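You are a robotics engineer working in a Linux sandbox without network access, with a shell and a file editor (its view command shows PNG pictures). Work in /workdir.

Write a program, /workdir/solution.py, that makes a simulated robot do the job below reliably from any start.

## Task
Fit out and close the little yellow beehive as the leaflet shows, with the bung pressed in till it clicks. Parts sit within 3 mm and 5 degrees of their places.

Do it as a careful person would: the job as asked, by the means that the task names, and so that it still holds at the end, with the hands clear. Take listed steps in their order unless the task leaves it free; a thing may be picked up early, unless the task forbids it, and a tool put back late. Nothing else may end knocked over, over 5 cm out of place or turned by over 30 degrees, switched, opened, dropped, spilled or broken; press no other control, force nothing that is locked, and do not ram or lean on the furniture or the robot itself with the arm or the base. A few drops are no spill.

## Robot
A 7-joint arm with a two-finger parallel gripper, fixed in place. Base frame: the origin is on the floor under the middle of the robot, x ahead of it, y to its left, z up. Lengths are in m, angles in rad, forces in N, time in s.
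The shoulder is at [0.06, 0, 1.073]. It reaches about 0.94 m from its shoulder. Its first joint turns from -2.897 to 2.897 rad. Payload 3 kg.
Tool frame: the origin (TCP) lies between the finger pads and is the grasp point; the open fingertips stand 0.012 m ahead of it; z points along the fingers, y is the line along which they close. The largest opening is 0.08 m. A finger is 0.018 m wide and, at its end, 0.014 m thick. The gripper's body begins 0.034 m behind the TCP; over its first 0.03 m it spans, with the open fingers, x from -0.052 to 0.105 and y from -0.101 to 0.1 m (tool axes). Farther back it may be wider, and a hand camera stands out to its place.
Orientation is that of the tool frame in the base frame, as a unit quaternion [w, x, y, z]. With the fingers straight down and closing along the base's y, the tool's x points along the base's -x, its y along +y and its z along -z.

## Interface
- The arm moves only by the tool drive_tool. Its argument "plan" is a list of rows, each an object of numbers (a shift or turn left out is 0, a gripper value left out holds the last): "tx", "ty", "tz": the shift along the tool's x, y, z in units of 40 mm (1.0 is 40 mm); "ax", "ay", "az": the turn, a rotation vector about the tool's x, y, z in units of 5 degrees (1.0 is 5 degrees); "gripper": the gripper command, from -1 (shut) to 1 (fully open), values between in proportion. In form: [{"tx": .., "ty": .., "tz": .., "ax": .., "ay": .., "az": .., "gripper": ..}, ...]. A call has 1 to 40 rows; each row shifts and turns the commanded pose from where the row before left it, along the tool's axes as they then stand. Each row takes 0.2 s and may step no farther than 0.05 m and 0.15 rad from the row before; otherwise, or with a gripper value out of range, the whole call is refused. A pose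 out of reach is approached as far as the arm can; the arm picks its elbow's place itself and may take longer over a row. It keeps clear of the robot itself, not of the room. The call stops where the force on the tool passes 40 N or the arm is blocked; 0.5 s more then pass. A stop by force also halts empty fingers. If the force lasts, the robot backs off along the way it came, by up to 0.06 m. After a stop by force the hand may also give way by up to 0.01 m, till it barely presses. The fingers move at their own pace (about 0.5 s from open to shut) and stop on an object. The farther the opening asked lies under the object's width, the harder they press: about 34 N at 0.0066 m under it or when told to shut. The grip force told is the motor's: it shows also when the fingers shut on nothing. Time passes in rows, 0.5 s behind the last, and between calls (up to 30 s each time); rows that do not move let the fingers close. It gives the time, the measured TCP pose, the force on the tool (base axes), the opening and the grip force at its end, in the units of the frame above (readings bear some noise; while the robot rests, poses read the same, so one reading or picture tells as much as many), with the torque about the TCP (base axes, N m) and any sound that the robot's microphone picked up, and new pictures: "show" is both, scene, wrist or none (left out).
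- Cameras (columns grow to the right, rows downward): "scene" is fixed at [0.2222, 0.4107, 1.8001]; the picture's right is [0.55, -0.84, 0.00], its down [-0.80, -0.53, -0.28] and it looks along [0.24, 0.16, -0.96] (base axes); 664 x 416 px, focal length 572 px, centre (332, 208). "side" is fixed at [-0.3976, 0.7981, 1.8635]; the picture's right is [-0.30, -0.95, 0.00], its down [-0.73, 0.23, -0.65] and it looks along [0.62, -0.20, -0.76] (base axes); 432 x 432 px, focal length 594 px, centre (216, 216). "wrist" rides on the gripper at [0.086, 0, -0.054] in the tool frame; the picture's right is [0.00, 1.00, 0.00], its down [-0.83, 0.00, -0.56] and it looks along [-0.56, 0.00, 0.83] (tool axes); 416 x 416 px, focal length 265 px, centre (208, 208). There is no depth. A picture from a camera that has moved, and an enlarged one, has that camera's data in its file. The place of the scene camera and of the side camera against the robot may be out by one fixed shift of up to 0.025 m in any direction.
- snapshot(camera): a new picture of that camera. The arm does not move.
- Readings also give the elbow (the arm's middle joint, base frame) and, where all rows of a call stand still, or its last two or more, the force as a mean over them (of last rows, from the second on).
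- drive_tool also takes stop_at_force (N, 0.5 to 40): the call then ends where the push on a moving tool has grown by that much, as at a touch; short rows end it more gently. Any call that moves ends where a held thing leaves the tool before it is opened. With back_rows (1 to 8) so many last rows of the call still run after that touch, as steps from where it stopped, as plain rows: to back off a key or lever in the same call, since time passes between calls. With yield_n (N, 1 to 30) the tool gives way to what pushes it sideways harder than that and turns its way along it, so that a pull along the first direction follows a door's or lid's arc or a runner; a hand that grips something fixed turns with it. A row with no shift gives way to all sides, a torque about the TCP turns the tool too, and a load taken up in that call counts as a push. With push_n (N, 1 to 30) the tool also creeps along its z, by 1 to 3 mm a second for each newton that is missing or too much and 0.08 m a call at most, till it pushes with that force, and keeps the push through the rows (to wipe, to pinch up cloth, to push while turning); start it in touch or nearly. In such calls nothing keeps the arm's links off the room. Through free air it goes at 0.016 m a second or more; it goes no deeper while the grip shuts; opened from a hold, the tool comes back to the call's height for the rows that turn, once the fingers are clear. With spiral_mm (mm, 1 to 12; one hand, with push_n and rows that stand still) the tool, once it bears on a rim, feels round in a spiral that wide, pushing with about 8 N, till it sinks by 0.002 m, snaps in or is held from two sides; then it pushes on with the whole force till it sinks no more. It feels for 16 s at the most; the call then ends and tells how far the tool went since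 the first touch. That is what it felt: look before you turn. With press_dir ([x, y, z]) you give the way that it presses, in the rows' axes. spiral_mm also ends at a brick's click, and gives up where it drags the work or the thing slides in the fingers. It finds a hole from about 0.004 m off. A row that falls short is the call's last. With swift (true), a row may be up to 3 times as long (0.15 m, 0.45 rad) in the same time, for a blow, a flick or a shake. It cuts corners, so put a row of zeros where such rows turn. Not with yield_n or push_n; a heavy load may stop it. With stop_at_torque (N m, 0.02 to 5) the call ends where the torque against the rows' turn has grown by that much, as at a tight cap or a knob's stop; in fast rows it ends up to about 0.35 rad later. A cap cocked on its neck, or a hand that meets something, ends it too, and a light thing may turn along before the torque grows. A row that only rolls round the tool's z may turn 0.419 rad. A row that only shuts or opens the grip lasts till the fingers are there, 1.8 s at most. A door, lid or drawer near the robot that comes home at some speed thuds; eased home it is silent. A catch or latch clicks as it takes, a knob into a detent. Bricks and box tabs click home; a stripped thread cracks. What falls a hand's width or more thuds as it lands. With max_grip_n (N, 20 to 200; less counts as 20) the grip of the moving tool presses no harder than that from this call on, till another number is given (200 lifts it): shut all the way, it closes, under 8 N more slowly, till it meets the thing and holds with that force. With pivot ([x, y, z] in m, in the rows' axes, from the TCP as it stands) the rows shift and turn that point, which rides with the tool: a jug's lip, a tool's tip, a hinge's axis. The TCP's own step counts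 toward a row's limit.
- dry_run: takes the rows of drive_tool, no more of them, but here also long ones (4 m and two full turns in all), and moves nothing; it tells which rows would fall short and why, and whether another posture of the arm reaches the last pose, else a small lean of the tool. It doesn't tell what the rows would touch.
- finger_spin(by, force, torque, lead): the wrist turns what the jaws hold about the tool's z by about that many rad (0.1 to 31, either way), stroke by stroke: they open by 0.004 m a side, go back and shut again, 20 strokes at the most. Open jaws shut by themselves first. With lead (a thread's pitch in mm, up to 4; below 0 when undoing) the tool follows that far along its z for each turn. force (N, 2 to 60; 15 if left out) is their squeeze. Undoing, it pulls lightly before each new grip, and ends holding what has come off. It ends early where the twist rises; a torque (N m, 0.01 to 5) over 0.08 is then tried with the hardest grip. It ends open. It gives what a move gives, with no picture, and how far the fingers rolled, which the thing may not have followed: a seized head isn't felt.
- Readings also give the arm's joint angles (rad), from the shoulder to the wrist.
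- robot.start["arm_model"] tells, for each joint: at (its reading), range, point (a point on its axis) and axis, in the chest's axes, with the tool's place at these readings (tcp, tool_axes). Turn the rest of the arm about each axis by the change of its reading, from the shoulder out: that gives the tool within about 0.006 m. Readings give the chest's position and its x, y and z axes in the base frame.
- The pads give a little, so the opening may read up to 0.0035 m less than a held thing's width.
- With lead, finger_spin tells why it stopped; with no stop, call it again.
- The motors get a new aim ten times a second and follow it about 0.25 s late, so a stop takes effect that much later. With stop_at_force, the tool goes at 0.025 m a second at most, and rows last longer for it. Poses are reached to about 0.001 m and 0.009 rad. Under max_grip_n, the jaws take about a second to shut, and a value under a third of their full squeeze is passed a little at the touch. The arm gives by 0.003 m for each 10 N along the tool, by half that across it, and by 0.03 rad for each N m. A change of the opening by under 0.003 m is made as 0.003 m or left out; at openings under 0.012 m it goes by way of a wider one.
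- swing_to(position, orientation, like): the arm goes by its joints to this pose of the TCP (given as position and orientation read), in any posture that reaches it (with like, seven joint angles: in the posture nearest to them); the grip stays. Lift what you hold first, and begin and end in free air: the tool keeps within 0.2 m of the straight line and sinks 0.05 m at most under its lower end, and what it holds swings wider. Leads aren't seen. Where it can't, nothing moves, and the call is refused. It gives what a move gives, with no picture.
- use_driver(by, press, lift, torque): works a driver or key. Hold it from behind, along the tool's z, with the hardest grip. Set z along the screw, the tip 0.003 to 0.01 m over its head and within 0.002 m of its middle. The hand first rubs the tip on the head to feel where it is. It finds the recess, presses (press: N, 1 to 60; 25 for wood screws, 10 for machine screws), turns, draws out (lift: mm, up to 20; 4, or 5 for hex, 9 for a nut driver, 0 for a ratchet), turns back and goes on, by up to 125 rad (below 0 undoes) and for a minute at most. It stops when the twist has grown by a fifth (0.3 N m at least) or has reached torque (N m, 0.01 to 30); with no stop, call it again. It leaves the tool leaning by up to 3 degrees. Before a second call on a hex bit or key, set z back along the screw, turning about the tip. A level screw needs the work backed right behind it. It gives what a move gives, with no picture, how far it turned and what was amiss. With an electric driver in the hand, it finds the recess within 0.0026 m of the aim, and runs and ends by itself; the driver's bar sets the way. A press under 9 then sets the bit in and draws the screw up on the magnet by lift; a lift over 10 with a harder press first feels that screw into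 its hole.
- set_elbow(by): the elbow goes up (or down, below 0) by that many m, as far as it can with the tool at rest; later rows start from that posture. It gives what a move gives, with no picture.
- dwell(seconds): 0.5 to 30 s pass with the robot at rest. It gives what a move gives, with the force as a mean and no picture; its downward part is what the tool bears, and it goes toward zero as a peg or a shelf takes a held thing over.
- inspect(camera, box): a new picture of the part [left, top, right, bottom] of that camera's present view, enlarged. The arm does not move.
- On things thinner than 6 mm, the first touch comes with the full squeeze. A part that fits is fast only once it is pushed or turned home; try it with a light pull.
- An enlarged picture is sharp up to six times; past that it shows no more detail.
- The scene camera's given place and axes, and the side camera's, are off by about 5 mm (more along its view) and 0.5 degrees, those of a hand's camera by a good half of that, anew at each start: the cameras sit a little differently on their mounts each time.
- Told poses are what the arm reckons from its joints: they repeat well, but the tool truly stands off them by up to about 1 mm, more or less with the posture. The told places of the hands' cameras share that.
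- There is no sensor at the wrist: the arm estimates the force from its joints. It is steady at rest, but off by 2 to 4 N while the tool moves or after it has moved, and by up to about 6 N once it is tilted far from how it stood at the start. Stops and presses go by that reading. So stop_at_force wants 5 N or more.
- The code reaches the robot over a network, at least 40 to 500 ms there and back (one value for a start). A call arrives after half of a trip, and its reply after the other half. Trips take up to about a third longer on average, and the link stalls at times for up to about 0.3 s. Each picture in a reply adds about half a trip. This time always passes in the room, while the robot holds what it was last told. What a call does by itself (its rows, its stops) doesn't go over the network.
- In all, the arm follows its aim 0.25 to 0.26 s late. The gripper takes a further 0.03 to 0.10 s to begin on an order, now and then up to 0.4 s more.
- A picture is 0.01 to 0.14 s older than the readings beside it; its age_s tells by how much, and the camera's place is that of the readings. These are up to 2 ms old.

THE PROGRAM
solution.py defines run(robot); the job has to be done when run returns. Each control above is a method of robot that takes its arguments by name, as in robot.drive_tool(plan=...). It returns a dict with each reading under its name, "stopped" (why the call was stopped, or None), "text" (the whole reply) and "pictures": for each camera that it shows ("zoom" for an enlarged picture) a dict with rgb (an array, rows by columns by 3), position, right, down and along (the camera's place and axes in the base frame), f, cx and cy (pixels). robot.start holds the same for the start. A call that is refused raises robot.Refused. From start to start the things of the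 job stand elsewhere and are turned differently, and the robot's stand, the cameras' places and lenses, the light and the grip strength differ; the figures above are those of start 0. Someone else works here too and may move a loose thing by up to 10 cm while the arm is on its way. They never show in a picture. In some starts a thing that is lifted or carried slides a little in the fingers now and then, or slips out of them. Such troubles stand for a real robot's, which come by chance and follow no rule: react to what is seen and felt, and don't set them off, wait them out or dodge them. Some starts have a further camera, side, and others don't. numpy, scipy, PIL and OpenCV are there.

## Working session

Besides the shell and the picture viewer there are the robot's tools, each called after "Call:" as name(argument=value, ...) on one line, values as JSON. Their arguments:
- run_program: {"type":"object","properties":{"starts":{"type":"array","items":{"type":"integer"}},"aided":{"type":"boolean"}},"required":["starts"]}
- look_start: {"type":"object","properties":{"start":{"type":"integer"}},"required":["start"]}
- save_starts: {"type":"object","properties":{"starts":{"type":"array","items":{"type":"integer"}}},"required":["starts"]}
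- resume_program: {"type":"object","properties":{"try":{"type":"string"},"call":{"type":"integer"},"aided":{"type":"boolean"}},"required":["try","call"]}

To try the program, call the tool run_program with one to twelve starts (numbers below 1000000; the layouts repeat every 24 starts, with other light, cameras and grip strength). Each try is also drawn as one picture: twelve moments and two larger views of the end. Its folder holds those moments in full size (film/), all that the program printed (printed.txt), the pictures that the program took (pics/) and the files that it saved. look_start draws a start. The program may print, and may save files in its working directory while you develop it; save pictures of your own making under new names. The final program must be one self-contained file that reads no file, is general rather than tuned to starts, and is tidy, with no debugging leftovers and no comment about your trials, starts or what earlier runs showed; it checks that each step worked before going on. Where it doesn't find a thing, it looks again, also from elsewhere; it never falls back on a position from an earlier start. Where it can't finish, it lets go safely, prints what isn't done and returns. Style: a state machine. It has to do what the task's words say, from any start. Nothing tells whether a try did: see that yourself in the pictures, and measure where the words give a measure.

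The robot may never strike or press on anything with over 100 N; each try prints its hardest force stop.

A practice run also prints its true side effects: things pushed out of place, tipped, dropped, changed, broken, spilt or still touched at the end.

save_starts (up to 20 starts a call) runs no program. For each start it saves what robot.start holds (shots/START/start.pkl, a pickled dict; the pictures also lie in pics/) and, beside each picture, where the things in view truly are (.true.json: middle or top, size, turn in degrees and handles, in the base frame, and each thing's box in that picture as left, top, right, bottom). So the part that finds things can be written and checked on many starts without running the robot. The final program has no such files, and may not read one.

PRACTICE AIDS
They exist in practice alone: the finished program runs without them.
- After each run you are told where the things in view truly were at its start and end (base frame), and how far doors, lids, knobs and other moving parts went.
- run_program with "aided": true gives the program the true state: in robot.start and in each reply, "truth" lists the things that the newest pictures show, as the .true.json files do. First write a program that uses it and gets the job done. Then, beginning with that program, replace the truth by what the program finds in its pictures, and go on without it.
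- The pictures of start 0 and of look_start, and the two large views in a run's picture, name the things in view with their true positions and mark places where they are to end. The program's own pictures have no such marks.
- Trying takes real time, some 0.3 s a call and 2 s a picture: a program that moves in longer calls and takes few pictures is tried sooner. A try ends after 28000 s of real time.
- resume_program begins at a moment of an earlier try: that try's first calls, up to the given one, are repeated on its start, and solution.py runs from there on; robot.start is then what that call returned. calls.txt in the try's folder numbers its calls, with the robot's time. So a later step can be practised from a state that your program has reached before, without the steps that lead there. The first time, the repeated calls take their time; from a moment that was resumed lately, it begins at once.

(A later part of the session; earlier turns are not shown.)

```bash
cd /workdir && cat src/40_arm.py && sed -n 1,180p src/50_bench.py
```

```text
# ----------------------------------------------------------------------------
# The arm: what it can reach, how it moves and how it takes pictures
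# ----------------------------------------------------------------------------

HAND = boxes_mm((-30, 30, -102, 102, -130, -34), (-52, -30, -21, 21, -85, -40), (30, 80, -7, 7, -112, -66),
                (75, 112, -14, 14, -85, -45), (-60, 60, -60, 60, -290, -130))
FINGER_TIP, WIDE_OPEN = 12 * MM, 80 * MM
ROW_KEYS = ("tx", "ty", "tz", "ax", "ay", "az")
ROW_UNITS = np.array([40 * MM] * 3 + [5 * DEG] * 3)
TOUCH = 6.5     # N: a push that counts as contact


@lru_cache
def fingers(opening):
    half = opening / 2 / MM
    return boxes_mm(*[span for s in (-1, 1) for span in ((-9, 9, s * half, s * (half + 14), -10, 12),
                                                         (-11, 11, s * half, s * (half + 27), -34, -10))])


def hand_pose(position, heading, tilt):
    """Fingers down, the camera on the side `heading`, the fingertips swung that way by `tilt`."""
    return upright(position, heading) @ turn(x=np.pi) @ turn(y=tilt)


def backed(tool, by):
    """The tool's pose drawn upward between the planes of its finger pads."""
    return shift(*-by * plumb(tool)[:3, 2]) @ tool


def divided(A, B, length, angle):
    """Even steps from A to B, of at most that length and angle."""
    way = offset(B, A)
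    count = int(max(np.linalg.norm(way[:3]) / length, np.linalg.norm(way[3:]) / angle)) + 1
    return [between(A, B, k / count) for k in range(1, count + 1)]


def eased(count):
    """Shares of a way for so many rows, slow at both ends."""
    return 0.5 - 0.5 * np.cos(np.pi * np.arange(1, count + 1) / count)


class Reach:
    """The arm's geometry with the elbow held high."""

    def __init__(self, start):
        model = start["arm_model"]
        points = np.array(model["point"])
        self.shoulder = start["chest position"] + points[1] @ start["chest axes"]
        self.upper_arm, self.forearm = (np.linalg.norm(points[a] - points[b]) for a, b in ((3, 1), (4, 3)))
        self.wrist_back = (model["tcp"] - points[5]) @ model["axis"][6]
        self.wrist_side = np.linalg.norm(np.cross(model["tcp"] - points[5], model["axis"][6]))
        self.ranges = np.array(model["range"])
        self.links = list(zip(points, np.array(model["axis"]), model["at"]))
        self.chest = pose(np.transpose(start["chest axes"]), start["chest position"])
        self.flange = pose(np.transpose(model["tool_axes"]), model["tcp"])

    def tool_at(self, joints):
        T = self.chest
        for (point, axis, zero), angle in zip(self.links, joints):
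            T = T @ shift(*point) @ turn(*axis * (angle - zero)) @ shift(*-point)
        return T @ self.flange

    def posture(self, T):
        """Wrist, elbow and the last joint's angle for a pose of the tool."""
        flange, elbow = apply(T, (0, 0, -self.wrist_back)), self.shoulder
        usual = unit(np.cross(np.cross((0, 0, 1), flange - elbow), T[:3, 2]) @ T[:3, :2])
        for _ in range(3):
            inward = (elbow - flange) @ T[:3, :2]
            inward = unit(inward * np.sign(inward @ usual) + 0.04 * usual)
            wrist = flange + self.wrist_side * T[:3, :2] @ inward
            span = np.linalg.norm(wrist - self.shoulder)
            along = (wrist - self.shoulder) / span
            out = (span ** 2 + self.upper_arm ** 2 - self.forearm ** 2) / (2 * span)
            up = np.sqrt(max(self.upper_arm ** 2 - out ** 2, 0)) * unit([0, 0, 1] - along[2] * along)
            elbow = self.shoulder + out * along + up
        middle = self.ranges[6].mean()
        return wrist, elbow, middle + wrap(-np.arctan2(inward[1], inward[0]) - middle)

    def room(self, T, obstacles):
        """How far the obstacles are from points 0.05 m deep in the forearm, and from one 0.07 m deep in the elbow.

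        A hand that leans to one side may roll the whole arm over, so the forearm is then given less.
        """
        wrist, elbow, _ = self.posture(T)
        bulge = 0.085 * unit(np.cross(T[:3, 2], elbow - wrist))
        line = np.linspace(wrist, elbow + [0, 0, 0.06], 13)
        sideways = abs((turn(z=-self.bearing(T[:3, 3])) @ T)[1, 2])
        forearm = obstacles.distance(np.vstack([line, line[:5] + bulge])) - 0.1 * max(sideways - 0.1, 0)
        return forearm, obstacles.distance(elbow[None])

    def spare(self, T):
        """How much farther the arm could stretch and fold (m), its last joint turn and its wrist straighten (rad)."""
        wrist, elbow, spin = self.posture(T)
        out = unit((T[:3, 3] - self.shoulder) * [1, 1, 0])
        stretch = self.upper_arm + self.forearm - 6 * MM - np.linalg.norm(wrist - self.shoulder)
        bend = np.arctan2((wrist - elbow) @ out, (elbow - wrist)[2]) - np.arctan2(T[:3, 2] @ out, -T[2, 2])
        turn_left = min(spin - self.ranges[6, 0], self.ranges[6, 1] - spin)
        return stretch, (wrist - self.shoulder) @ out - 0.21, turn_left, bend

    def bearing(self, point):
        return np.arctan2(*(point - self.shoulder)[1::-1])

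    def drawn_in(self, T, margin=5 * MM):
        """The pose, shifted level toward the robot, or away from it, as far as the arm needs to get there."""
        inward = unit((self.shoulder - T[:3, 3]) * [1, 1, 0])
        for _ in range(3):
            stretch, fold = self.spare(T)[:2]
            T = shift(*inward * (max(margin - stretch, 0) - max(margin - fold, 0))) @ T
        return T

    def crossing(self, A, B, step=0.025):
        """Poses from A to B, turning the way round that the last joint allows."""
        normal = np.cross(A[:3, 2], B[:3, 2])
        swing = normal * np.arctan2(np.linalg.norm(normal), A[:3, 2] @ B[:3, 2]) / max(np.linalg.norm(normal), 1e-9)
        untwisted = pose(turn(*swing)[:3, :3] @ A[:3, :3], B[:3, 3])
        short, ways = yaw_of(inverse(untwisted) @ B), []
        for twist in (short, short - 2 * np.pi * np.sign(short)):
            count = np.linalg.norm((B - A)[:3, 3]) / step + (abs(twist) + np.linalg.norm(swing)) / 0.09
            ways.append([self.drawn_in(between(A, untwisted, share) @ turn(z=share * twist), 0)
                         for share in eased(int(count) + 2)])
        return max(ways, key=lambda way: min(0.02, *(self.spare(T)[2] for T in way)))


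class Slipped(Exception):
    """The held part has left the fingers."""


class Blocked(Exception):
    """A move through what should be free air has met something."""


class Arm:
    """The robot with its last readings. `aim` is the commanded pose, `tool` the measured one."""

    def __init__(self, robot):
        self.robot = robot
        self.reach = Reach(robot.start)
        self.load = None        # the width of what the fingers hold
        self.heard = ""
        self.note(robot.start)
        self.aim = self.tool
        self.lens = View(robot.start["pictures"]["wrist"])
        self.lens_place = inverse(self.tool) @ self.lens.told
        self.mount = np.eye(4)  # how the hand camera truly sits against its told place

    def note(self, reply):
        w, x, y, z = reply["orientation"]
        self.tool = pose(Rotation.from_quat([x, y, z, w]).as_matrix(), reply["position"])
        self.width, self.elbow = reply["width"], np.array(reply["elbow"])
        self.force, self.joints = np.array(reply["force"]), np.array(reply["joint angles"])
        self.heard += str(reply.get("heard", ""))
        if self.load and (self.width < 0.5 * self.load or "left the tool" in str(reply.get("stopped"))):
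            self.load = None
            self.aim = self.tool
            raise Slipped

    def drive(self, poses, **options):
        """Run through the poses, one row each; False if the move was cut short."""
        poses = [T for A, B in zip([self.aim] + poses, poses) for T in divided(A, B, 0.048, 0.145)]
        for begin in range(0, len(poses), 40):
            chunk = poses[begin:begin + 40]
            rows = [dict(zip(ROW_KEYS, map(float, offset(B, A) / ROW_UNITS)))
                    for A, B in zip([self.aim] + chunk, chunk)]
            reply = self.robot.drive_tool(plan=rows, **options)
            self.note(reply)
            if "out of reach" in reply["text"] and np.abs(offset(chunk[-1], self.tool) / MM_DEG).max() > 3:
                self.aim = self.tool
                return False
            if reply["stopped"] or options and "leant on" in reply["text"]:
                nearest = min(chunk, key=lambda T: np.linalg.norm(offset(T, self.tool) / ROW_UNITS))
                self.aim = pose(nearest[:3, :3], self.tool[:3, 3])
                return False
            self.aim = chunk[-1]
        return True

    def fly(self, poses):
        if not self.drive(poses):
            raise Blocked

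    def move(self, target, step=0.02):
        way = offset(target, self.aim)
        count = int(np.linalg.norm(way[:3]) / step + np.linalg.norm(way[3:]) / 0.08) + 1
        if np.abs(way).max() > 1e-4:
            self.fly([between(self.aim, target, share) for share in eased(count)])

    def rise(self, by, step=0.02):
        if by > 0:
            self.move(self.reach.drawn_in(raised(self.aim, by), 0), step)

    def cross(self, target):
        self.unwind()
        self.fly(self.reach.crossing(self.aim, target))
        self.lift_elbow()

    def lift_elbow(self):
        if self.elbow[2] < self.reach.posture(self.tool)[1][2] - 0.012:
            self.note(self.robot.set_elbow(by=0.3))

    def level_elbow(self):
        """Bring the elbow's axis exactly level, which leaves the most room under it."""
        tool_at, here = self.reach.tool_at, self.reach.tool_at(self.joints)
        like = least_squares(lambda joints: np.r_[10 * offset(tool_at(joints), here), joints[2]], self.joints).x
        position, (x, y, z, w) = self.aim[:3, 3].tolist(), Rotation.from_matrix(self.aim[:3, :3]).as_quat().tolist()
        with suppress(self.robot.Refused):
            self.note(self.robot.swing_to(position=position, orientation=[w, x, y, z], like=like.tolist()))

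    def unwind(self):
        """If the wrist has turned over, or a joint stands at its end, go up and bring it back joint by joint."""
        reach = self.reach
        if abs(self.joints[4]) < 100 * DEG and np.abs(self.joints[:, None] - reach.ranges).min() > 0.04:
            return
        above = raised(self.aim, max(reach.shoulder[2] - self.aim[2, 3], 0))
        self.drive([reach.drawn_in(T) for T in divided(self.aim, above, 0.012, 1)])
        shoulder = self.joints[1] - 2.5 * max(reach.shoulder[2] - self.aim[2, 3], 0)
        for goal in ({1: shoulder}, {5: 0.6}, {4: 0, 5: 0.8, 6: reach.ranges[6].mean()}):
            joints = np.array([goal.get(k, angle) for k, angle in enumerate(self.joints)])
            way = [reach.tool_at(self.joints + share * (joints - self.joints)) for share in eased(36)]
            self.drive([raised(T, max(way[0][2, 3] - T[2, 3], 0)) for T in way])
        dbg('UNWOUND!', self.joints, self.tool[:3, 3], self.tool[:3, 2])
        self.lift_elbow()

    def feel(self, target, step=2 * MM, force=TOUCH):
        """Go in short rows until something is touched; False if something was."""
        return self.drive(divided(self.aim, target, step, 0.03), stop_at_force=force)

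    def settle(self, target):
        """Come down onto the target in small steps, each taking out half of the arm's lag; False at a touch."""
        heights = np.array([6, 4.5, 3, 1.5, 0, 0, 0, 0, 0]) * MM
        above = backed(target, heights[0])
        if not self.feel(above, 3 * MM) and np.linalg.norm((above - self.tool)[:3, 3]) > 2.5 * MM:
            return False
        for height, lower in zip(heights, heights[1:]):
            miss = (backed(target, height) - self.tool)[:3, 3]
            if height == 0 and np.linalg.norm(miss * [1, 1, 0.5]) < 0.35 * MM:
                break
            if not self.feel(backed(shift(*0.5 * miss) @ self.aim, lower - height), 4 * MM):
                return False
        return True

    def open(self, opening):
        self.load = None
        self.note(self.robot.drive_tool(plan=[{"gripper": float(2 * opening / WIDE_OPEN - 1)}]))

    def shut(self):
        self.note(self.robot.drive_tool(plan=[{"gripper": -1.0}, {}]))

    def scene(self):
        return View(self.robot.snapshot(camera="scene")["pictures"]["scene"])

    def camera_at(self, tool):
        return tool @ self.lens_place @ self.mount

    def look(self, points=None):
        """A view through the hand camera, enlarged to these points if any are given."""
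        cover = [(self.tool, fingers(self.width + 2 * MM) + [[-1.5 * MM], [1.5 * MM]] * np.array([1, 0, 1]))]
        if points is not None:
            self.lens.camera = self.camera_at(self.tool)
            pixels = np.clip(self.lens.project(points), 0, self.lens.size)
            side = np.clip(np.ptp(pixels, axis=0).max(), self.lens.size[0] / 5, self.lens.size[0])
            corner = np.clip((pixels.min(0) + pixels.max(0) - side) / 2, 0, self.lens.size - side)
            if side < 0.95 * self.lens.size[0]:
                reply = self.robot.inspect(camera="wrist", box=[float(v) for v in (*corner, *corner + side)])
                return View(reply["pictures"]["zoom"], self.mount, cover)
        return View(self.robot.snapshot(camera="wrist")["pictures"]["wrist"], self.mount, cover)

    def view_pose(self, point, heading, tilt, away):
        """The tool's pose that has the point this far away, in the picture's middle above the fingers."""
        T = hand_pose((0, 0, 0), heading, tilt)
        ahead = apply(self.camera_at(T), away * unit(np.array([0, -0.2, 1])))
        return self.reach.drawn_in(shift(*point - ahead) @ T)


# ----------------------------------------------------------------------------
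# The bench: where the things are, and which poses of the arm keep clear of them
# ----------------------------------------------------------------------------

HEADROOM = 0.15     # the empty fingers travel at least this high over the table
LIFT = 0.11         # the hand has to be able to rise this far from where it takes or leaves a part


@dataclass(eq=False)
class Thing:
    name: str
    shape: Shape
    holder: "Thing" = None      # what it stands on or hangs in
    place: np.ndarray = None    # its pose there; None if that isn't known, or if the hand has it

    @property
    def pose(self):
        ground = self.holder.pose if self.holder else np.eye(4)
        return None if ground is None or self.place is None else ground @ self.place

    @pose.setter
    def pose(self, T):
        self.place = inverse(self.holder.pose) @ T if self.holder else T

    @property
    def root(self):
        """The thing on the table that carries it, or itself."""
        return self.holder.root if self.holder and self.holder.holder else self


class Bench:
    def __init__(self, arm):
        self.arm = arm
        self.table = table = Thing("table", TABLE)  # its origin is where the hive first stood
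        self.extent = None                          # the outline of the table's part that the kit took up
        self.hive = Thing("hive body", HIVE, table)
        self.leaflet = Thing("leaflet", LEAFLET, table)
        self.rack = Thing("frame holder", rack_shape(RACK_X), table)
        self.stand = Thing("excluder holder", FULL_STAND, table)
        self.excluder = Thing("queen excluder", EXCLUDER, self.stand, shift(z=5 * MM))
        self.frames = [Thing(f"comb frame {k}", FRAME, self.rack, shift(x * MM, 0, 15 * MM))
                       for k, x in enumerate(RACK_X, 1)]
        self.feeder = Thing("feeder", FEEDER, table)
        self.block = Thing("entrance block", BLOCK, table)
        self.board = Thing("crown board", BOARD, table)
        self.bung = Thing("bung", BUNG, table)
        self.roof = Thing("roof", ROOF, table)
        self.holders = [self.rack, self.stand]
        self.loose = [self.rack, self.roof, self.board, self.stand, self.feeder, self.block, self.bung]
        self.things = [self.hive, self.leaflet, self.excluder, *self.frames, *self.loose]

    @property
    def floor(self):
        return self.table.pose[2, 3]

    def around(self, thing=None, exact=False, apart=False):
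        """(pose, boxes) of all other known things; with `apart`, of none that the thing carries."""
        apart = apart or thing in self.holders      # these holders' shapes have what they hold
        notched = [self.hive] + [self.rack] * (thing is None) if exact else []
        return [(other.pose, other.shape.boxes if other in notched else other.shape.hull)
                for other in self.things
                if other.pose is not None and other is not thing and not (apart and other.root is thing)]

    def topmost(self, thing):
        """What tells best, seen from above, where this thing is."""
        return next((cover for cover in (self.board, self.rack) if cover.holder is thing), thing)

    def lodge(self, part, holder, place):
        """Note that a part has come to rest somewhere or, with no place, has left."""
        part.holder, part.place = holder, place
        self.rack.shape = rack_shape([x for frame, x in zip(self.frames, RACK_X) if frame.holder is self.rack])
        self.stand.shape = FULL_STAND if self.excluder.holder is self.stand else EMPTY_STAND

    def note_extent(self):
        corners = np.vstack([thing.shape.corners(thing.place) for thing in [self.hive, *self.loose]
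                             if thing.place is not None])
        self.extent = ConvexHull(corners[:, :2]).equations

    def inset(self, points):
        """How far each point lies within the outline in which the table is known to be."""
        level = apply(inverse(self.table.pose), points)[..., :2]
        return -(level @ self.extent[:, :2].T + self.extent[:, 2]).max(-1)

    # Finding

    def find(self, thing, views, middle, radius):
        """Look for an upright thing within `radius` of `middle`. If it has moved far, so has what it rests on.

        A thing seen for the first time has its x pointing away from the hive, which puts the nearest frame first.
        """
        shape, was, root = thing.shape, thing.pose, thing.root
        others, floor = self.around(root, apart=True), self.floor if root is thing else was[2, 3]
        spans = spans_for(shape, (18, 18, 0, 0, 0, 45) if shape is FEEDER else (10, 10, 0, 0, 0, 10))
        best, best_pose = (0.35 if shape is FEEDER else 0.56), None
        for view in views:
            for guess, score in spot_shape(shape, view, floor, middle, radius, others, 3):
                if score > best:
                    outward = turn(z=np.arctan2(*(guess - self.table.pose)[1::-1, 3]))
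                    guess = nearest_turn([guess, guess @ turn(z=np.pi)], outward if was is None else was)
                    T, backing = track(shape, guess, [view], spans, others=others)
                    if score * backing > best and Obstacles(others).clearance(T, shape.hull) > -6 * MM:
                        best, best_pose = score * backing, T
        dbg('find', thing.name, best_pose is not None, best)
        if best_pose is not None and was is None:
            thing.pose = best_pose
        elif best_pose is not None:
            T = nearest_turn(shape.alike(best_pose), was)
            moved = root if strayed(shape, T, was) > 0.03 else thing
            moved.pose = T @ inverse(was) @ moved.pose
        return best_pose is not None

    def follow(self, thing, view, ranges=(10, 10, 0, 0, 0, 5), spread=ON_TABLE, axes=None, hidden_by=(), step=2 * MM):
        """Measure a thing's pose near where it was last seen; False if it isn't there."""
        shape, others = thing.shape, [*self.around(thing, exact=True), *hidden_by]
        T, backing = track(shape, thing.pose, [view], spans_for(shape, ranges, step), spread, axes, others)
        if strayed(shape, T, thing.pose) > 3 * MM:      # a far pose has to fit clearly better
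            stayed = fit(shape, thing.pose, [view], spread, 1.5 * MM, axes, others)
            dbg('far', thing.name, backing, np.round(offset(T, thing.pose) / MM_DEG, 1), support(shape, stayed, [view], others))
            if support(shape, stayed, [view], others) > backing - 0.1:
                T, backing = stayed, support(shape, stayed, [view], others)
        dbg('follow', thing.name, backing, np.round(offset(T, thing.pose) / MM_DEG, 1), 'seen', Outline(thing.shape, T, view, others).share_seen)
        if backing > 0.55:
            thing.pose = T
        return backing > 0.55

    def adjust(self, thing, view, hidden_by):
        """Better the pose of a thing whose top is covered, by whatever edges of it the view shows; True if it does."""
        others = [*self.around(thing, exact=True), *hidden_by]
        T = fit(thing.shape, thing.pose, [view], BENEATH, 4 * MM, others=others)
        backing = support_aloft(thing.shape, T, [view], others, 0.6 * MM, 45)
        dbg('adjust', thing.name, backing, np.round(offset(T, thing.pose) / MM_DEG, 1))
        if backing > 0.7:
            thing.pose = T
        return backing > 0.7

    def review(self, view, point):
        """Note any of the things round a point that the view shows in another place; True if there is one."""
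        moved = False
        for root in [self.hive, *self.loose]:
            thing = self.topmost(root)
            was = thing.pose
            if was is None or root.holder is not self.table or lean_of(was) > 5 * DEG:
                continue
            if np.linalg.norm((was[:3, 3] - point)[:2]) < 0.3:
                others = self.around(root, apart=True)
                T = fit(thing.shape, was, [view], ON_TABLE, 4 * MM, others=others)
                if support(thing.shape, T, [view], others) < 0.45 and self.find(thing, [view], was[:3, 3], 0.13):
                    moved |= strayed(thing.shape, was, thing.pose) > 5 * MM
                    dbg('REVIEW', thing.name, strayed(thing.shape, was, thing.pose))
        return moved

    # Keeping clear

    def solids(self, thing=None, exact=False):
        return self.around(thing, exact) + [(self.table.pose, TABLE.hull)]

    def obstacles(self, thing=None):
        return Obstacles(self.solids(thing))

    def strain(self, tool, opening, obstacles, lift=0.0):
        """What speaks against a pose of the hand: 0 if nothing does, infinite if it can't be taken."""
        def costs():
            yield shortfall(-tool[2, 2], -0.1, 0.65)
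            yield shortfall(obstacles.clearance(tool, HAND), 1.5 * MM, 12 * MM)
            yield shortfall(obstacles.clearance(tool, fingers(opening)), 0.2 * MM, 3 * MM)
            stretch, fold, spin, bend = np.min([self.arm.reach.spare(raised(tool, z)) for z in {0, lift}], axis=0)
            yield shortfall(stretch, 0, 0.035) + shortfall(fold, 0, 0.07)
            yield shortfall(spin, 0.1, 0.5) + 2 * shortfall(bend, -0.32, 0.25)
            forearm, elbow = self.arm.reach.room(tool, obstacles)
            yield shortfall(forearm, 0.055, 0.11) + shortfall(elbow, 0.077, 0.16) + shortfall(elbow, 0.077, 0.1)

        total = 0.0
        for cost in costs():
            total += cost
            if np.isinf(total):
                break
        return total

    def detour(self, A, B):
        """Up to two stops between two poses of the tool that keep a small part over the open table.
```

```bash
cd /workdir && cat src/60_steps.py
```

```text
# ----------------------------------------------------------------------------
# The leaflet's steps, and how each part is held for its step
# ----------------------------------------------------------------------------

@dataclass
class Grip:
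    tool: np.ndarray    # the tool's pose in the part's frame
    entry: np.ndarray   # the same before the fingers close: in closing they may draw a light part over and turn it
    width: float
    wide: float         # the opening with which they come down
    cost: float
    play: float = 3.5 * MM  # how much wider than the part they open to let it go

    @property
    def loose(self):
        return max(self.width + self.play, 13 * MM)

    def holds(self, opening):
        """Whether the shut fingers stand as far apart as they should on the part, which may have stayed askew."""
        askew = 20 * MM * np.sin(angle_between(self.entry, self.tool))
        return max(self.width - 4.5 * MM, 2 * MM) < opening < self.width + askew + 2.5 * MM


def grips(spots, heading, width, depths, tilt, asides=(0,), skews=(0,), handicap=0.0):
    """Ways to pinch a part from its top, in mm and degrees; the first spot and depth and that tilt are best.

    spots: places on its top. heading: the camera's side. depths: how far down the fingertips reach.
    asides, skews: how far off centre and how far turned the fingers may come down.
    """
    options = []
    for (i, place), (j, depth), lean in itertools.product(enumerate(spots), enumerate(depths), range(-24, 51, 4)):
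        T = hand_pose(np.array(place) * MM, heading * DEG, lean * DEG) @ shift(z=-FINGER_TIP / 2)
        T = raised(T, (place[2] - depth) * MM - lowest(T, fingers(0)[:1]))
        for aside, skew in itertools.product(asides, skews):
            entry = nudged(T, at_mm(*place), [0, 0, 0, 0, 0, skew * DEG]) @ shift(y=aside * MM)
            wide = ((width + 26 * np.sin(abs(skew) * DEG)) / np.cos(skew * DEG) + 2 * abs(aside) + 12) * MM
            cost = handicap + 0.15 * i + 0.6 * j + ((lean - tilt) / 25) ** 2 + abs(aside) / 8 + abs(skew) / 20
            if wide < WIDE_OPEN + 5 * MM:
                options.append(Grip(T, entry, width * MM, min(wide, WIDE_OPEN), cost))
    return options


def pinches(spots, axis, width, play=3.5):
    """Ways to pinch a part that has fallen over: closing along this axis of it, at the spots (mm), from all round."""
    options, axes = [], np.eye(3)
    for place, angle, side, back in itertools.product(spots, np.arange(0, 360, 12) * DEG, (1, -1), (0, 4, 8)):
        across, ahead = side * axes[axis], apply(turn(*axes[axis] * angle), axes[axis - 1])
        T = pose(np.c_[np.cross(across, ahead), across, ahead], (np.array(place) - back * ahead) * MM)
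        options.append(Grip(T, T, width * MM, (width + 12) * MM, 1.5 + back / 8, play * MM))
    return options


@dataclass(eq=False)
class Step:
    """Putting a part on a seat. Places and heights are in mm from the seat."""
    part: Thing
    base: Thing                     # what it goes on or in
    seat: np.ndarray                # its pose there
    grips: list
    halts: tuple = ((0, 0, 20),)    # places from which to look on the way in
    mouths: tuple = (10,)           # heights at which it is steadied before it goes straight on down
    slack: float = 8                # held up higher than this, it has missed its seat
    drops: tuple = (0,)             # heights from which it may be let go where the fingers have no room lower down
    leans: tuple = (0,)             # the degrees by which it may lean when it is let go
    cant: float = 0                 # the degrees by which it has to lean toward the front till then
    snug: bool = False              # whether it counts as seated only once it has been felt or heard to go home
    tolerance: float = 3.5          # seen farther from its seat than this, it is set right; most seats guide it home
    aside: bool = False             # whether it only moves the part about, to make room or to take it better
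    over: "Step" = None             # the step that seats a part over which this one has to go
    again: bool = False             # whether the part is already there, but may have been dragged off its seat

    @property
    def goal(self):
        """The part's pose on its seat; if it goes over another part, it shares its play with that."""
        goal = self.base.pose @ self.seat
        if self.over is None or self.over.part.holder is not self.base:
            return goal
        under, seat = self.over.part, self.over.goal
        play = offset(nearest_turn(under.shape.alike(under.pose), seat), seat)
        return nudged(goal, seat, play * [0.4, 0.4, 0, 0, 0, 0.5])


def leaflet_steps(bench):
    """The steps in the leaflet's order."""
    hive, board = bench.hive, bench.board
    excluder_grips = grips([(0, 0, 88)], 90, 4, (29, 20, 12), 12) + pinches([(0, 0, 79), (0, 38, 79)], 0, 4)
    feeder_grips = grips([(0, 0, 88)], 0, 12, (19, 12), 8)
    frame_grips = grips([(0, 0, 84)], 90, 16, (17, 12, 6), 10) + pinches([(0, 0, 80), (0, 24, 80), (0, 38, 80)], 0, 16)
    block_grips = grips([(0, -y, 22) for y in (2, 4, 6, 8, 10)], 90, 50, (13, 9), 20, (0, -11, 11))
    board_grips = grips([(x, y, 20) for y in (0, -20, -40) for x in (49, -49)], 90, 14, (13,), 4, (0, -12, 12))
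    bung_grips = grips([(0, 0, 17.5)], 0, 37, (9.5,), 0, (0, -9, 9, -18, 18))
    roof_grips = grips([(0, 0, 57)], 0, 20, (19,), 8, (0, -12, 12))
    board_step = Step(board, hive, at_mm(0, 0, 100), board_grips, [(0, 0, 20)], [4], 4.5, tolerance=2.3)
    board_again = replace(board_step, tolerance=1.7, again=True)
    return [
        Step(bench.excluder, hive, at_mm(SLOT_X, 0, 10), excluder_grips, [(6, 0, 104)], [94]),
        Step(bench.feeder, hive, at_mm(73, 0, 10), feeder_grips, [(0, 0, 104)], [94, 3], tolerance=1.6),
        *[Step(frame, hive, at_mm(x, 0, 15), frame_grips, [(0, 0, 100), (0, 0, 20)], [11], 5, (0, 8, 14))
          for frame, x in zip(bench.frames, NOTCH_X)],
        Step(bench.block, hive, at_mm(CRADLE[0], CRADLE[1] + 0.3, 10), block_grips, [(0, -4, 105)], [8], 2.2,
             cant=4, snug=True),
        board_step,
        Step(bench.bung, board, at_mm(0, 0, 0), bung_grips, [(0, 0, 36), (0, 0, 18)], [8], 3.5, snug=True),
        board_again,
        Step(bench.roof, hive, at_mm(0, 0, 90), roof_grips, [(0, 0, 45)], [19, 3], 5,
             snug=True, tolerance=1.6, over=board_again),
    ]


def spare_grips(bench):
    """Further grips that serve only to move things about on the table."""
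    across = grips([(-x, 0, 22) for x in (0, 8, 16)], 0, 24, (15,), 0, (0, -12, 12, -24, 24), (0, -20, 20, -40, 40))
    cornerwise = []
    for skew in (-8, 8, -16, 16, -24, 24):
        width = 50 * np.cos(skew * DEG) + 23 * np.sin(abs(skew) * DEG)
        cornerwise += grips([(0, 0, 22)], 90 + skew, width, (15,), 20, handicap=abs(skew) / 20)
    by_lug_or_foot = pinches([(0, 54, 80), (0, -54, 80)], 2, 8, 26) + pinches([(0, 0, 6), (0, 34, 6)], 0, 12)
    at_arms_length = grips([(-5, 0, 17.5), (-10, 0, 17.5)], 0, 37, (11,), 32, (0, -9, 9), handicap=1)
    return {
        **dict.fromkeys(bench.frames, by_lug_or_foot),
        bench.block: across + cornerwise + pinches([(0, 0, 11), (0, 7, 5), (0, 7, 17)], 0, 50)
                     + pinches([(0, 0, 12), (15, 0, 11)], 1, 23) + pinches([(16, 0, 11)], 2, 22),
        bench.feeder: pinches([(0, 0, 79)], 1, 12) + pinches([(0, 34, 55), (0, 34, 12), (0, 0, 12)], 0, 41),
        bench.bung: at_arms_length + pinches([(0, 0, 11.5), (0, 0, 8.5)], 0, 37),
        bench.rack: grips([(0, 54, 100), (0, -54, 100)], 0, 12, (20,), 4),
        bench.stand: grips([(0, y, 22) for y in (0, 25)], 90, 48, (15,), 4),
    }


def likeliest(missed):
    """Where (mm) to try next for a seat, with about 1 mm of play, that has been missed at these places."""
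    grid = np.array(list(itertools.product(np.arange(-8, 9) * 0.3, repeat=2)))
    fits = np.abs(grid[:, None] - np.vstack([grid, *missed])).max(2) < 1
    odds = np.exp(-(grid ** 2).sum(1)) * 0.25 ** fits[:, len(grid):].sum(1)
    return grid[(odds @ fits[:, :len(grid)]).argmax()]


@dataclass
class Plan:
    step: Step
    grip: Grip
    pick: np.ndarray    # the turn that makes the part lie the way round that the grip means
    place: np.ndarray   # its pose, so turned, against its seat when it is let go
    drop: float         # the same upward
    cost: float


EASY = 6.0      # a plan that costs no more than this needs no bettering
POSTURES = [np.eye(4), turn(x=np.pi / 2), turn(y=np.pi / 2), turn(x=np.pi)]     # upright, on a side, upside down


class Planner:
    def __init__(self, bench, steps):
        self.bench = bench
        self.setbacks = []      # poses of the tool from which taking a part has come to nothing
        self.handles = spare_grips(bench)
        for step in steps:
            if not step.again:
                self.handles[step.part] = step.grips + self.handles.get(step.part, [])

    def picks(self, part, T, options):
        """(cost, grip, turn) for each of the grips with which the part can be taken at T, the best first."""
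        bench, spins, ways = self.bench, part.shape.alike(np.eye(4)), []
        obstacles, beside = bench.obstacles(part), Obstacles(bench.around(part))
        itself, bearing = Obstacles([(T, part.shape.hull)]), bench.arm.reach.bearing(T[:3, 3])
        least = 1.8 * MM if lean_of(T) > 20 * DEG else 0      # a part on its side may topple at a touch
        for grip in options:
            tools = [T @ spin @ grip.entry for spin in spins]
            costs = [bench.strain(P, grip.wide, obstacles, LIFT) + 0.2 * abs(wrap(yaw_of(P) - bearing)) for P in tools]
            cost, tool, spin = min(zip(costs, tools, spins), key=first)
            if np.isfinite(cost):
                cost += grip.cost + shortfall(itself.clearance(tool, HAND), 2 * MM, 8 * MM)
                cost += sum(1.5 * np.exp(-((offset(tool, P) / MM_DEG / 12) ** 2).sum()) for P in self.setbacks)
                if not np.allclose(grip.entry, grip.tool):
                    cost += shortfall(beside.clearance(tool @ inverse(grip.tool), part.shape.hull), 3 * MM, 10 * MM)
                hand = np.vstack([HAND, fingers(grip.wide)])
                if np.isfinite(cost) and all(itself.clearance(P, hand) > least and obstacles.clearance(P, hand) > 0
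                                             for P in (backed(tool, by) for by in (0, 0.02, 0.05))):
                    ways.append((cost, grip, spin))
        return sorted(ways, key=first)

    def seating(self, step, ways):
        """The best of the ways to take the part that also serves to seat it, or None."""
        bench, part, goal, best = self.bench, step.part, step.goal, None
        obstacles = bench.obstacles(part)
        for cost, grip, pick in ways:
            heading = yaw_of(part.pose @ pick @ grip.tool)
            spins = [pick] if part in bench.holders else part.shape.alike(np.eye(4))
            spins = [np.eye(4), turn(z=np.pi)] if step.aside and part.shape is BUNG else spins
            for drop, lean, spin in itertools.product(step.drops, step.leans, spins):
                total = cost + drop / 30 + abs(lean) / 12
                if best and total >= best.cost:
                    continue
                T = goal @ turn(x=step.cant * DEG) @ spin @ grip.tool @ turn(y=lean * DEG) @ inverse(grip.tool)
                T = raised(T, lowest(goal, part.shape.hull) - lowest(T, part.shape.hull))
                tool = raised(T @ grip.tool, drop * MM)
                total += bench.strain(tool, grip.loose, obstacles, LIFT) + 0.2 * abs(wrap(yaw_of(tool) - heading))
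                if total < (best.cost if best else np.inf):
                    best = Plan(step, grip, pick, inverse(goal) @ T, drop * MM, total)
        return best

    def free_places(self, part, T):
        """(room, pose) for the places on the table to which the part at T could be shifted."""
        bench, shape = self.bench, part.shape
        beside, core = Obstacles(bench.around(part)), (shape.corners(T) + apply(T, shape.middle)) / 2
        for x, y in itertools.product(np.arange(-0.6, 0.6, 0.025), repeat=2):
            way = shift(*bench.table.pose[:3, :2] @ (x, y))
            if bench.inset(apply(way, core)).min() > 25 * MM:
                room = beside.clearance(way @ T, shape.hull)
                if room > 12 * MM:
                    yield room, way @ T

    def roomy_places(self, part, T, near, weight):
        """The part's middle at half of those places, ranked by their room less their weighted distance from `near`."""
        places = sorted(self.free_places(part, T), key=lambda place: (
            weight * np.linalg.norm((place[1] - near.pose)[:3, 3]) - min(place[0], 0.07)))
        return [apply(P, part.shape.middle) for _, P in places[::2]]

    def set_down(self, part, T, base=None, leans=(0,)):
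        base = base or self.bench.table
        return Step(part, base, inverse(base.pose) @ T, self.handles[part], leans=leans, aside=True)

    def rests(self, part, posture, places=None):
        """Steps that set the part down in this posture, turned all ways, on free parts of the table or at the places.

        The bung, or a part that has to be turned over, may be let go leaning if it is sure to fall into the posture.
        """
        bench, shape = self.bench, part.shape
        if shape is FRAME and posture is POSTURES[0]:
            yield from self.hangings(part)
            return
        beside, rest = Obstacles(bench.around(part)), bench.table.pose @ raised(posture, -lowest(posture, shape.hull))
        size = np.ptp(shape.corners(posture), axis=0)
        most = 0.7 * np.arctan2(size[:2].min(), size[2]) / DEG
        if most < 12:
            return
        leans = sorted((lean for lean in np.arange(-45, 46, 7.5) if abs(lean) < most), key=abs)
        if places is None and abs(lean_of(part.pose) - lean_of(posture)) < 20 * DEG:
            leans, places = leans[:5 if shape is BUNG else 1], self.roomy_places(part, rest, part, 0.6)
        elif places is None:
            places = self.roomy_places(part, rest, bench.hive, 0.1)[:45]
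        yaws = range(0, 180, 30) if abs(posture[2, 2]) > 0.5 else range(0, 360, 45)
        for place, yaw in itertools.product(places, yaws):
            T = nudged(rest, middle_axes(shape, rest), [0, 0, 0, 0, 0, yaw * DEG])
            T = shift(*(place - apply(T, shape.middle))[:2]) @ T
            if beside.clearance(T, shape.hull) > 12 * MM:
                yield self.set_down(part, T, leans=leans)

    def hangings(self, frame):
        """Steps that lay a frame's lugs on the walls of the holder or the hive, where it has room to swing down."""
        bench, places = self.bench, sorted(range(-60, 61, 12), key=abs)
        beside = Obstacles(bench.around(frame))
        for base, x, side in itertools.product((bench.rack, bench.hive), places, (1, -1)):
            lugs = base.pose @ at_mm(x, 0, 109)
            swing = [lugs @ turn(y=side * angle * DEG) @ at_mm(0, 0, -80) for angle in (-20, 0, 25, 50, 70, 90)]
            free = list(itertools.takewhile(lambda T: beside.clearance(T, FRAME.hull[1:]) > 2 * MM, swing))
            yield from (self.set_down(frame, T, base) for T in free[3:])

    def prospect(self, step, T):
        """The cost of the next move with the part at T: seating it or, if it lies over, turning it up on the spot."""
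        part, lean = step.part, lean_of(T)
        if lean < 20 * DEG:
            plans = [self.seating(step, self.picks(part, T, step.grips))]
        else:
            ways = self.picks(part, T, self.handles[part])[:30]
            plans = [self.seating(rest, ways) for posture in POSTURES if 20 * DEG < lean - lean_of(posture) < 110 * DEG
                     for rest in self.rests(part, posture, [apply(T, part.shape.middle)])]
        return min((plan.cost for plan in plans if plan), default=np.inf)

    def staging(self, step, limit):
        """A plan under this cost that sets the part down as upright as can be, and where it can be taken better."""
        part, lean, best, least = step.part, lean_of(step.part.pose), None, np.inf
        ways, enough = self.picks(part, part.pose, self.handles[part])[:60], 3 if lean < 20 * DEG else EASY
        for posture in POSTURES:
            gain = lean - lean_of(posture)
            for rest in self.rests(part, posture) if ways and -30 * DEG < gain < 125 * DEG else ():
                move = self.seating(rest, ways)
                if move and move.cost < min(limit, least):
                    after = 0 if rest.base is not self.bench.table else self.prospect(step, rest.goal)
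                    after = min(after, EASY + 2) if gain > 60 * DEG else after
                    if after < limit and move.cost + after < least:
                        best, least = move, move.cost + after
                        if move.cost < max(ways[0][0] + 2, enough) and after < enough:
                            break
            if best:
                break
        return best

    def plan(self, step):
        """A plan for the step, or else one that makes the step possible or easier; None if there is neither."""
        part = step.part
        best = self.seating(step, self.picks(part, part.pose, step.grips))
        if step.aside or part.shape is EXCLUDER or best and (best.cost < EASY or part.shape is FRAME):
            return best
        return self.staging(step, best.cost - 2 if best else np.inf) or best

    def pusher(self, part, direction, length):
        """(cost, first pose, last pose) of the shut fingers for pushing the part that far, or None."""
        bench, solid, options = self.bench, (part.pose, part.shape.hull), []
        obstacles, itself = bench.obstacles(part), Obstacles([solid])
        middle, heights = apply(part.pose, part.shape.middle), part.shape.corners(part.pose)[:, 2]
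        bearing, hand = np.arctan2(direction[1], direction[0]), np.vstack([HAND, fingers(0)])
        for height, aside in itertools.product(np.linspace(heights.max() - 7 * MM, heights.min() + 7 * MM, 8),
                                               np.arange(-12, 13, 3) * MM):
            behind = apply(upright((*middle[:2], height), bearing), (-0.2, aside, 0))
            spot = behind + direction * (cast(behind, direction, [solid]) - 14 * MM).clip(0, 1)
            for heading, tilt in itertools.product(np.arange(4) * np.pi / 2, np.array([0, 16, -16, 32]) * DEG):
                tool = hand_pose(spot, bearing + heading, tilt) @ shift(z=-FINGER_TIP / 2)
                if 0 < itself.clearance(shift(*-8 * MM * direction) @ tool, hand) < 20 * MM:
                    way = [shift(*direction * s) @ tool for s in (-8 * MM, length / 2, length + 3 * MM)]
                    if all(obstacles.clearance(backed(T, by), hand) > MM for T in way for by in (0, 0.03)):
                        cost = max(bench.strain(T, 0, obstacles, LIFT) for T in way)
                        options.append((cost + abs(aside) / 0.01 + (height - heights.min()) / 0.05, way[0], way[-1]))
        return min((option for option in options if np.isfinite(option[0])), key=first, default=None)

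    def shove(self, part):
        """(first pose, last pose of the fingers, the part's new pose) for pushing it to where it can be taken; or None.

        On its way the part may brush along its neighbours.
        """
        bench, shape, T = self.bench, part.shape, part.pose
        beside = Obstacles(bench.around(part))
        least = min(beside.clearance(T, shape.hull), 3 * MM) - 2.5 * MM
        along = min((T[:3, axis] for axis in np.argsort(shape.low - shape.high)[:2]), key=lambda v: round(abs(v[2]), 1))
        swings = np.array([0, 180, 90, -90, 45, -45, 135, -135]) * DEG
        directions = [apply(turn(z=swing), unit(along * [1, 1, 0])) for swing in swings]
        directions = [d for d in directions if self.pusher(part, d, 0.02)]
        for length in np.arange(0.02, 0.11, 0.01):
            directions = [d for d in directions
                          if beside.clearance(shift(*d * length) @ T, shape.hull) > least - length / 5
                          and bench.inset(apply(T, shape.middle) + d * length) > 10 * MM]
            for direction in directions:
                nearly = shift(*direction * (length - 5 * MM)) @ T
                if any(cost < EASY for cost, _, _ in self.picks(part, nearly, self.handles[part])):
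                    way = self.pusher(part, direction, length)
                    if way:
                        return *way[1:], shift(*direction * length) @ T
        return None

    def parking(self, thing):
        """Steps that set a thing aside: on the table, the nearest first, and last on the crown board's battens."""
        bench, board = self.bench, self.bench.board
        places = sorted((T for _, T in self.free_places(thing, thing.pose)),
                        key=lambda T: np.linalg.norm((T - thing.pose)[:3, 3]))
        steps = [self.set_down(thing, T) for T in places[1:60]]
        if thing is bench.rack and board.holder is bench.table and board.pose is not None:
            on_battens = pose(thing.pose[:3, :3], apply(board.pose, (0, 0, BOARD.high[2])))
            steps.append(self.set_down(thing, on_battens, board))
        return steps

    @contextmanager
    def supposing(self, thing, T):
        """For the time being, take a thing on the table to be at T or, with None, gone."""
        home, thing.place = thing.place, None if T is None else inverse(self.bench.table.pose) @ T
        yield
        thing.place = home

    def clearing(self, step):
        """A step that moves a neighbour out of this step's way, or None."""
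        bench, part = self.bench, step.part
        neighbours = [thing for thing in bench.loose if thing.holder is bench.table and thing is not part.root
                      and thing.pose is not None and lean_of(thing.pose) < 5 * DEG]
        for thing in sorted(neighbours, key=lambda t: distance(part.pose[None, :3, 3], t.pose, t.shape.hull)[0])[:2]:
            with self.supposing(thing, None):
                ideal = self.plan(step)
                options = [grip for _, grip, _ in self.picks(part, part.pose, self.handles[part])]
            ways = self.picks(thing, thing.pose, self.handles[thing]) if ideal else []
            for aside in self.parking(thing) if ways else ():
                limit = max(ideal.cost + 2, EASY)
                with self.supposing(thing, aside.goal):
                    plan = any(cost < limit for cost, _, _ in self.picks(part, part.pose, options)) and self.plan(step)
                if plan and plan.cost < limit and self.seating(aside, ways):
                    return aside
        return None
```

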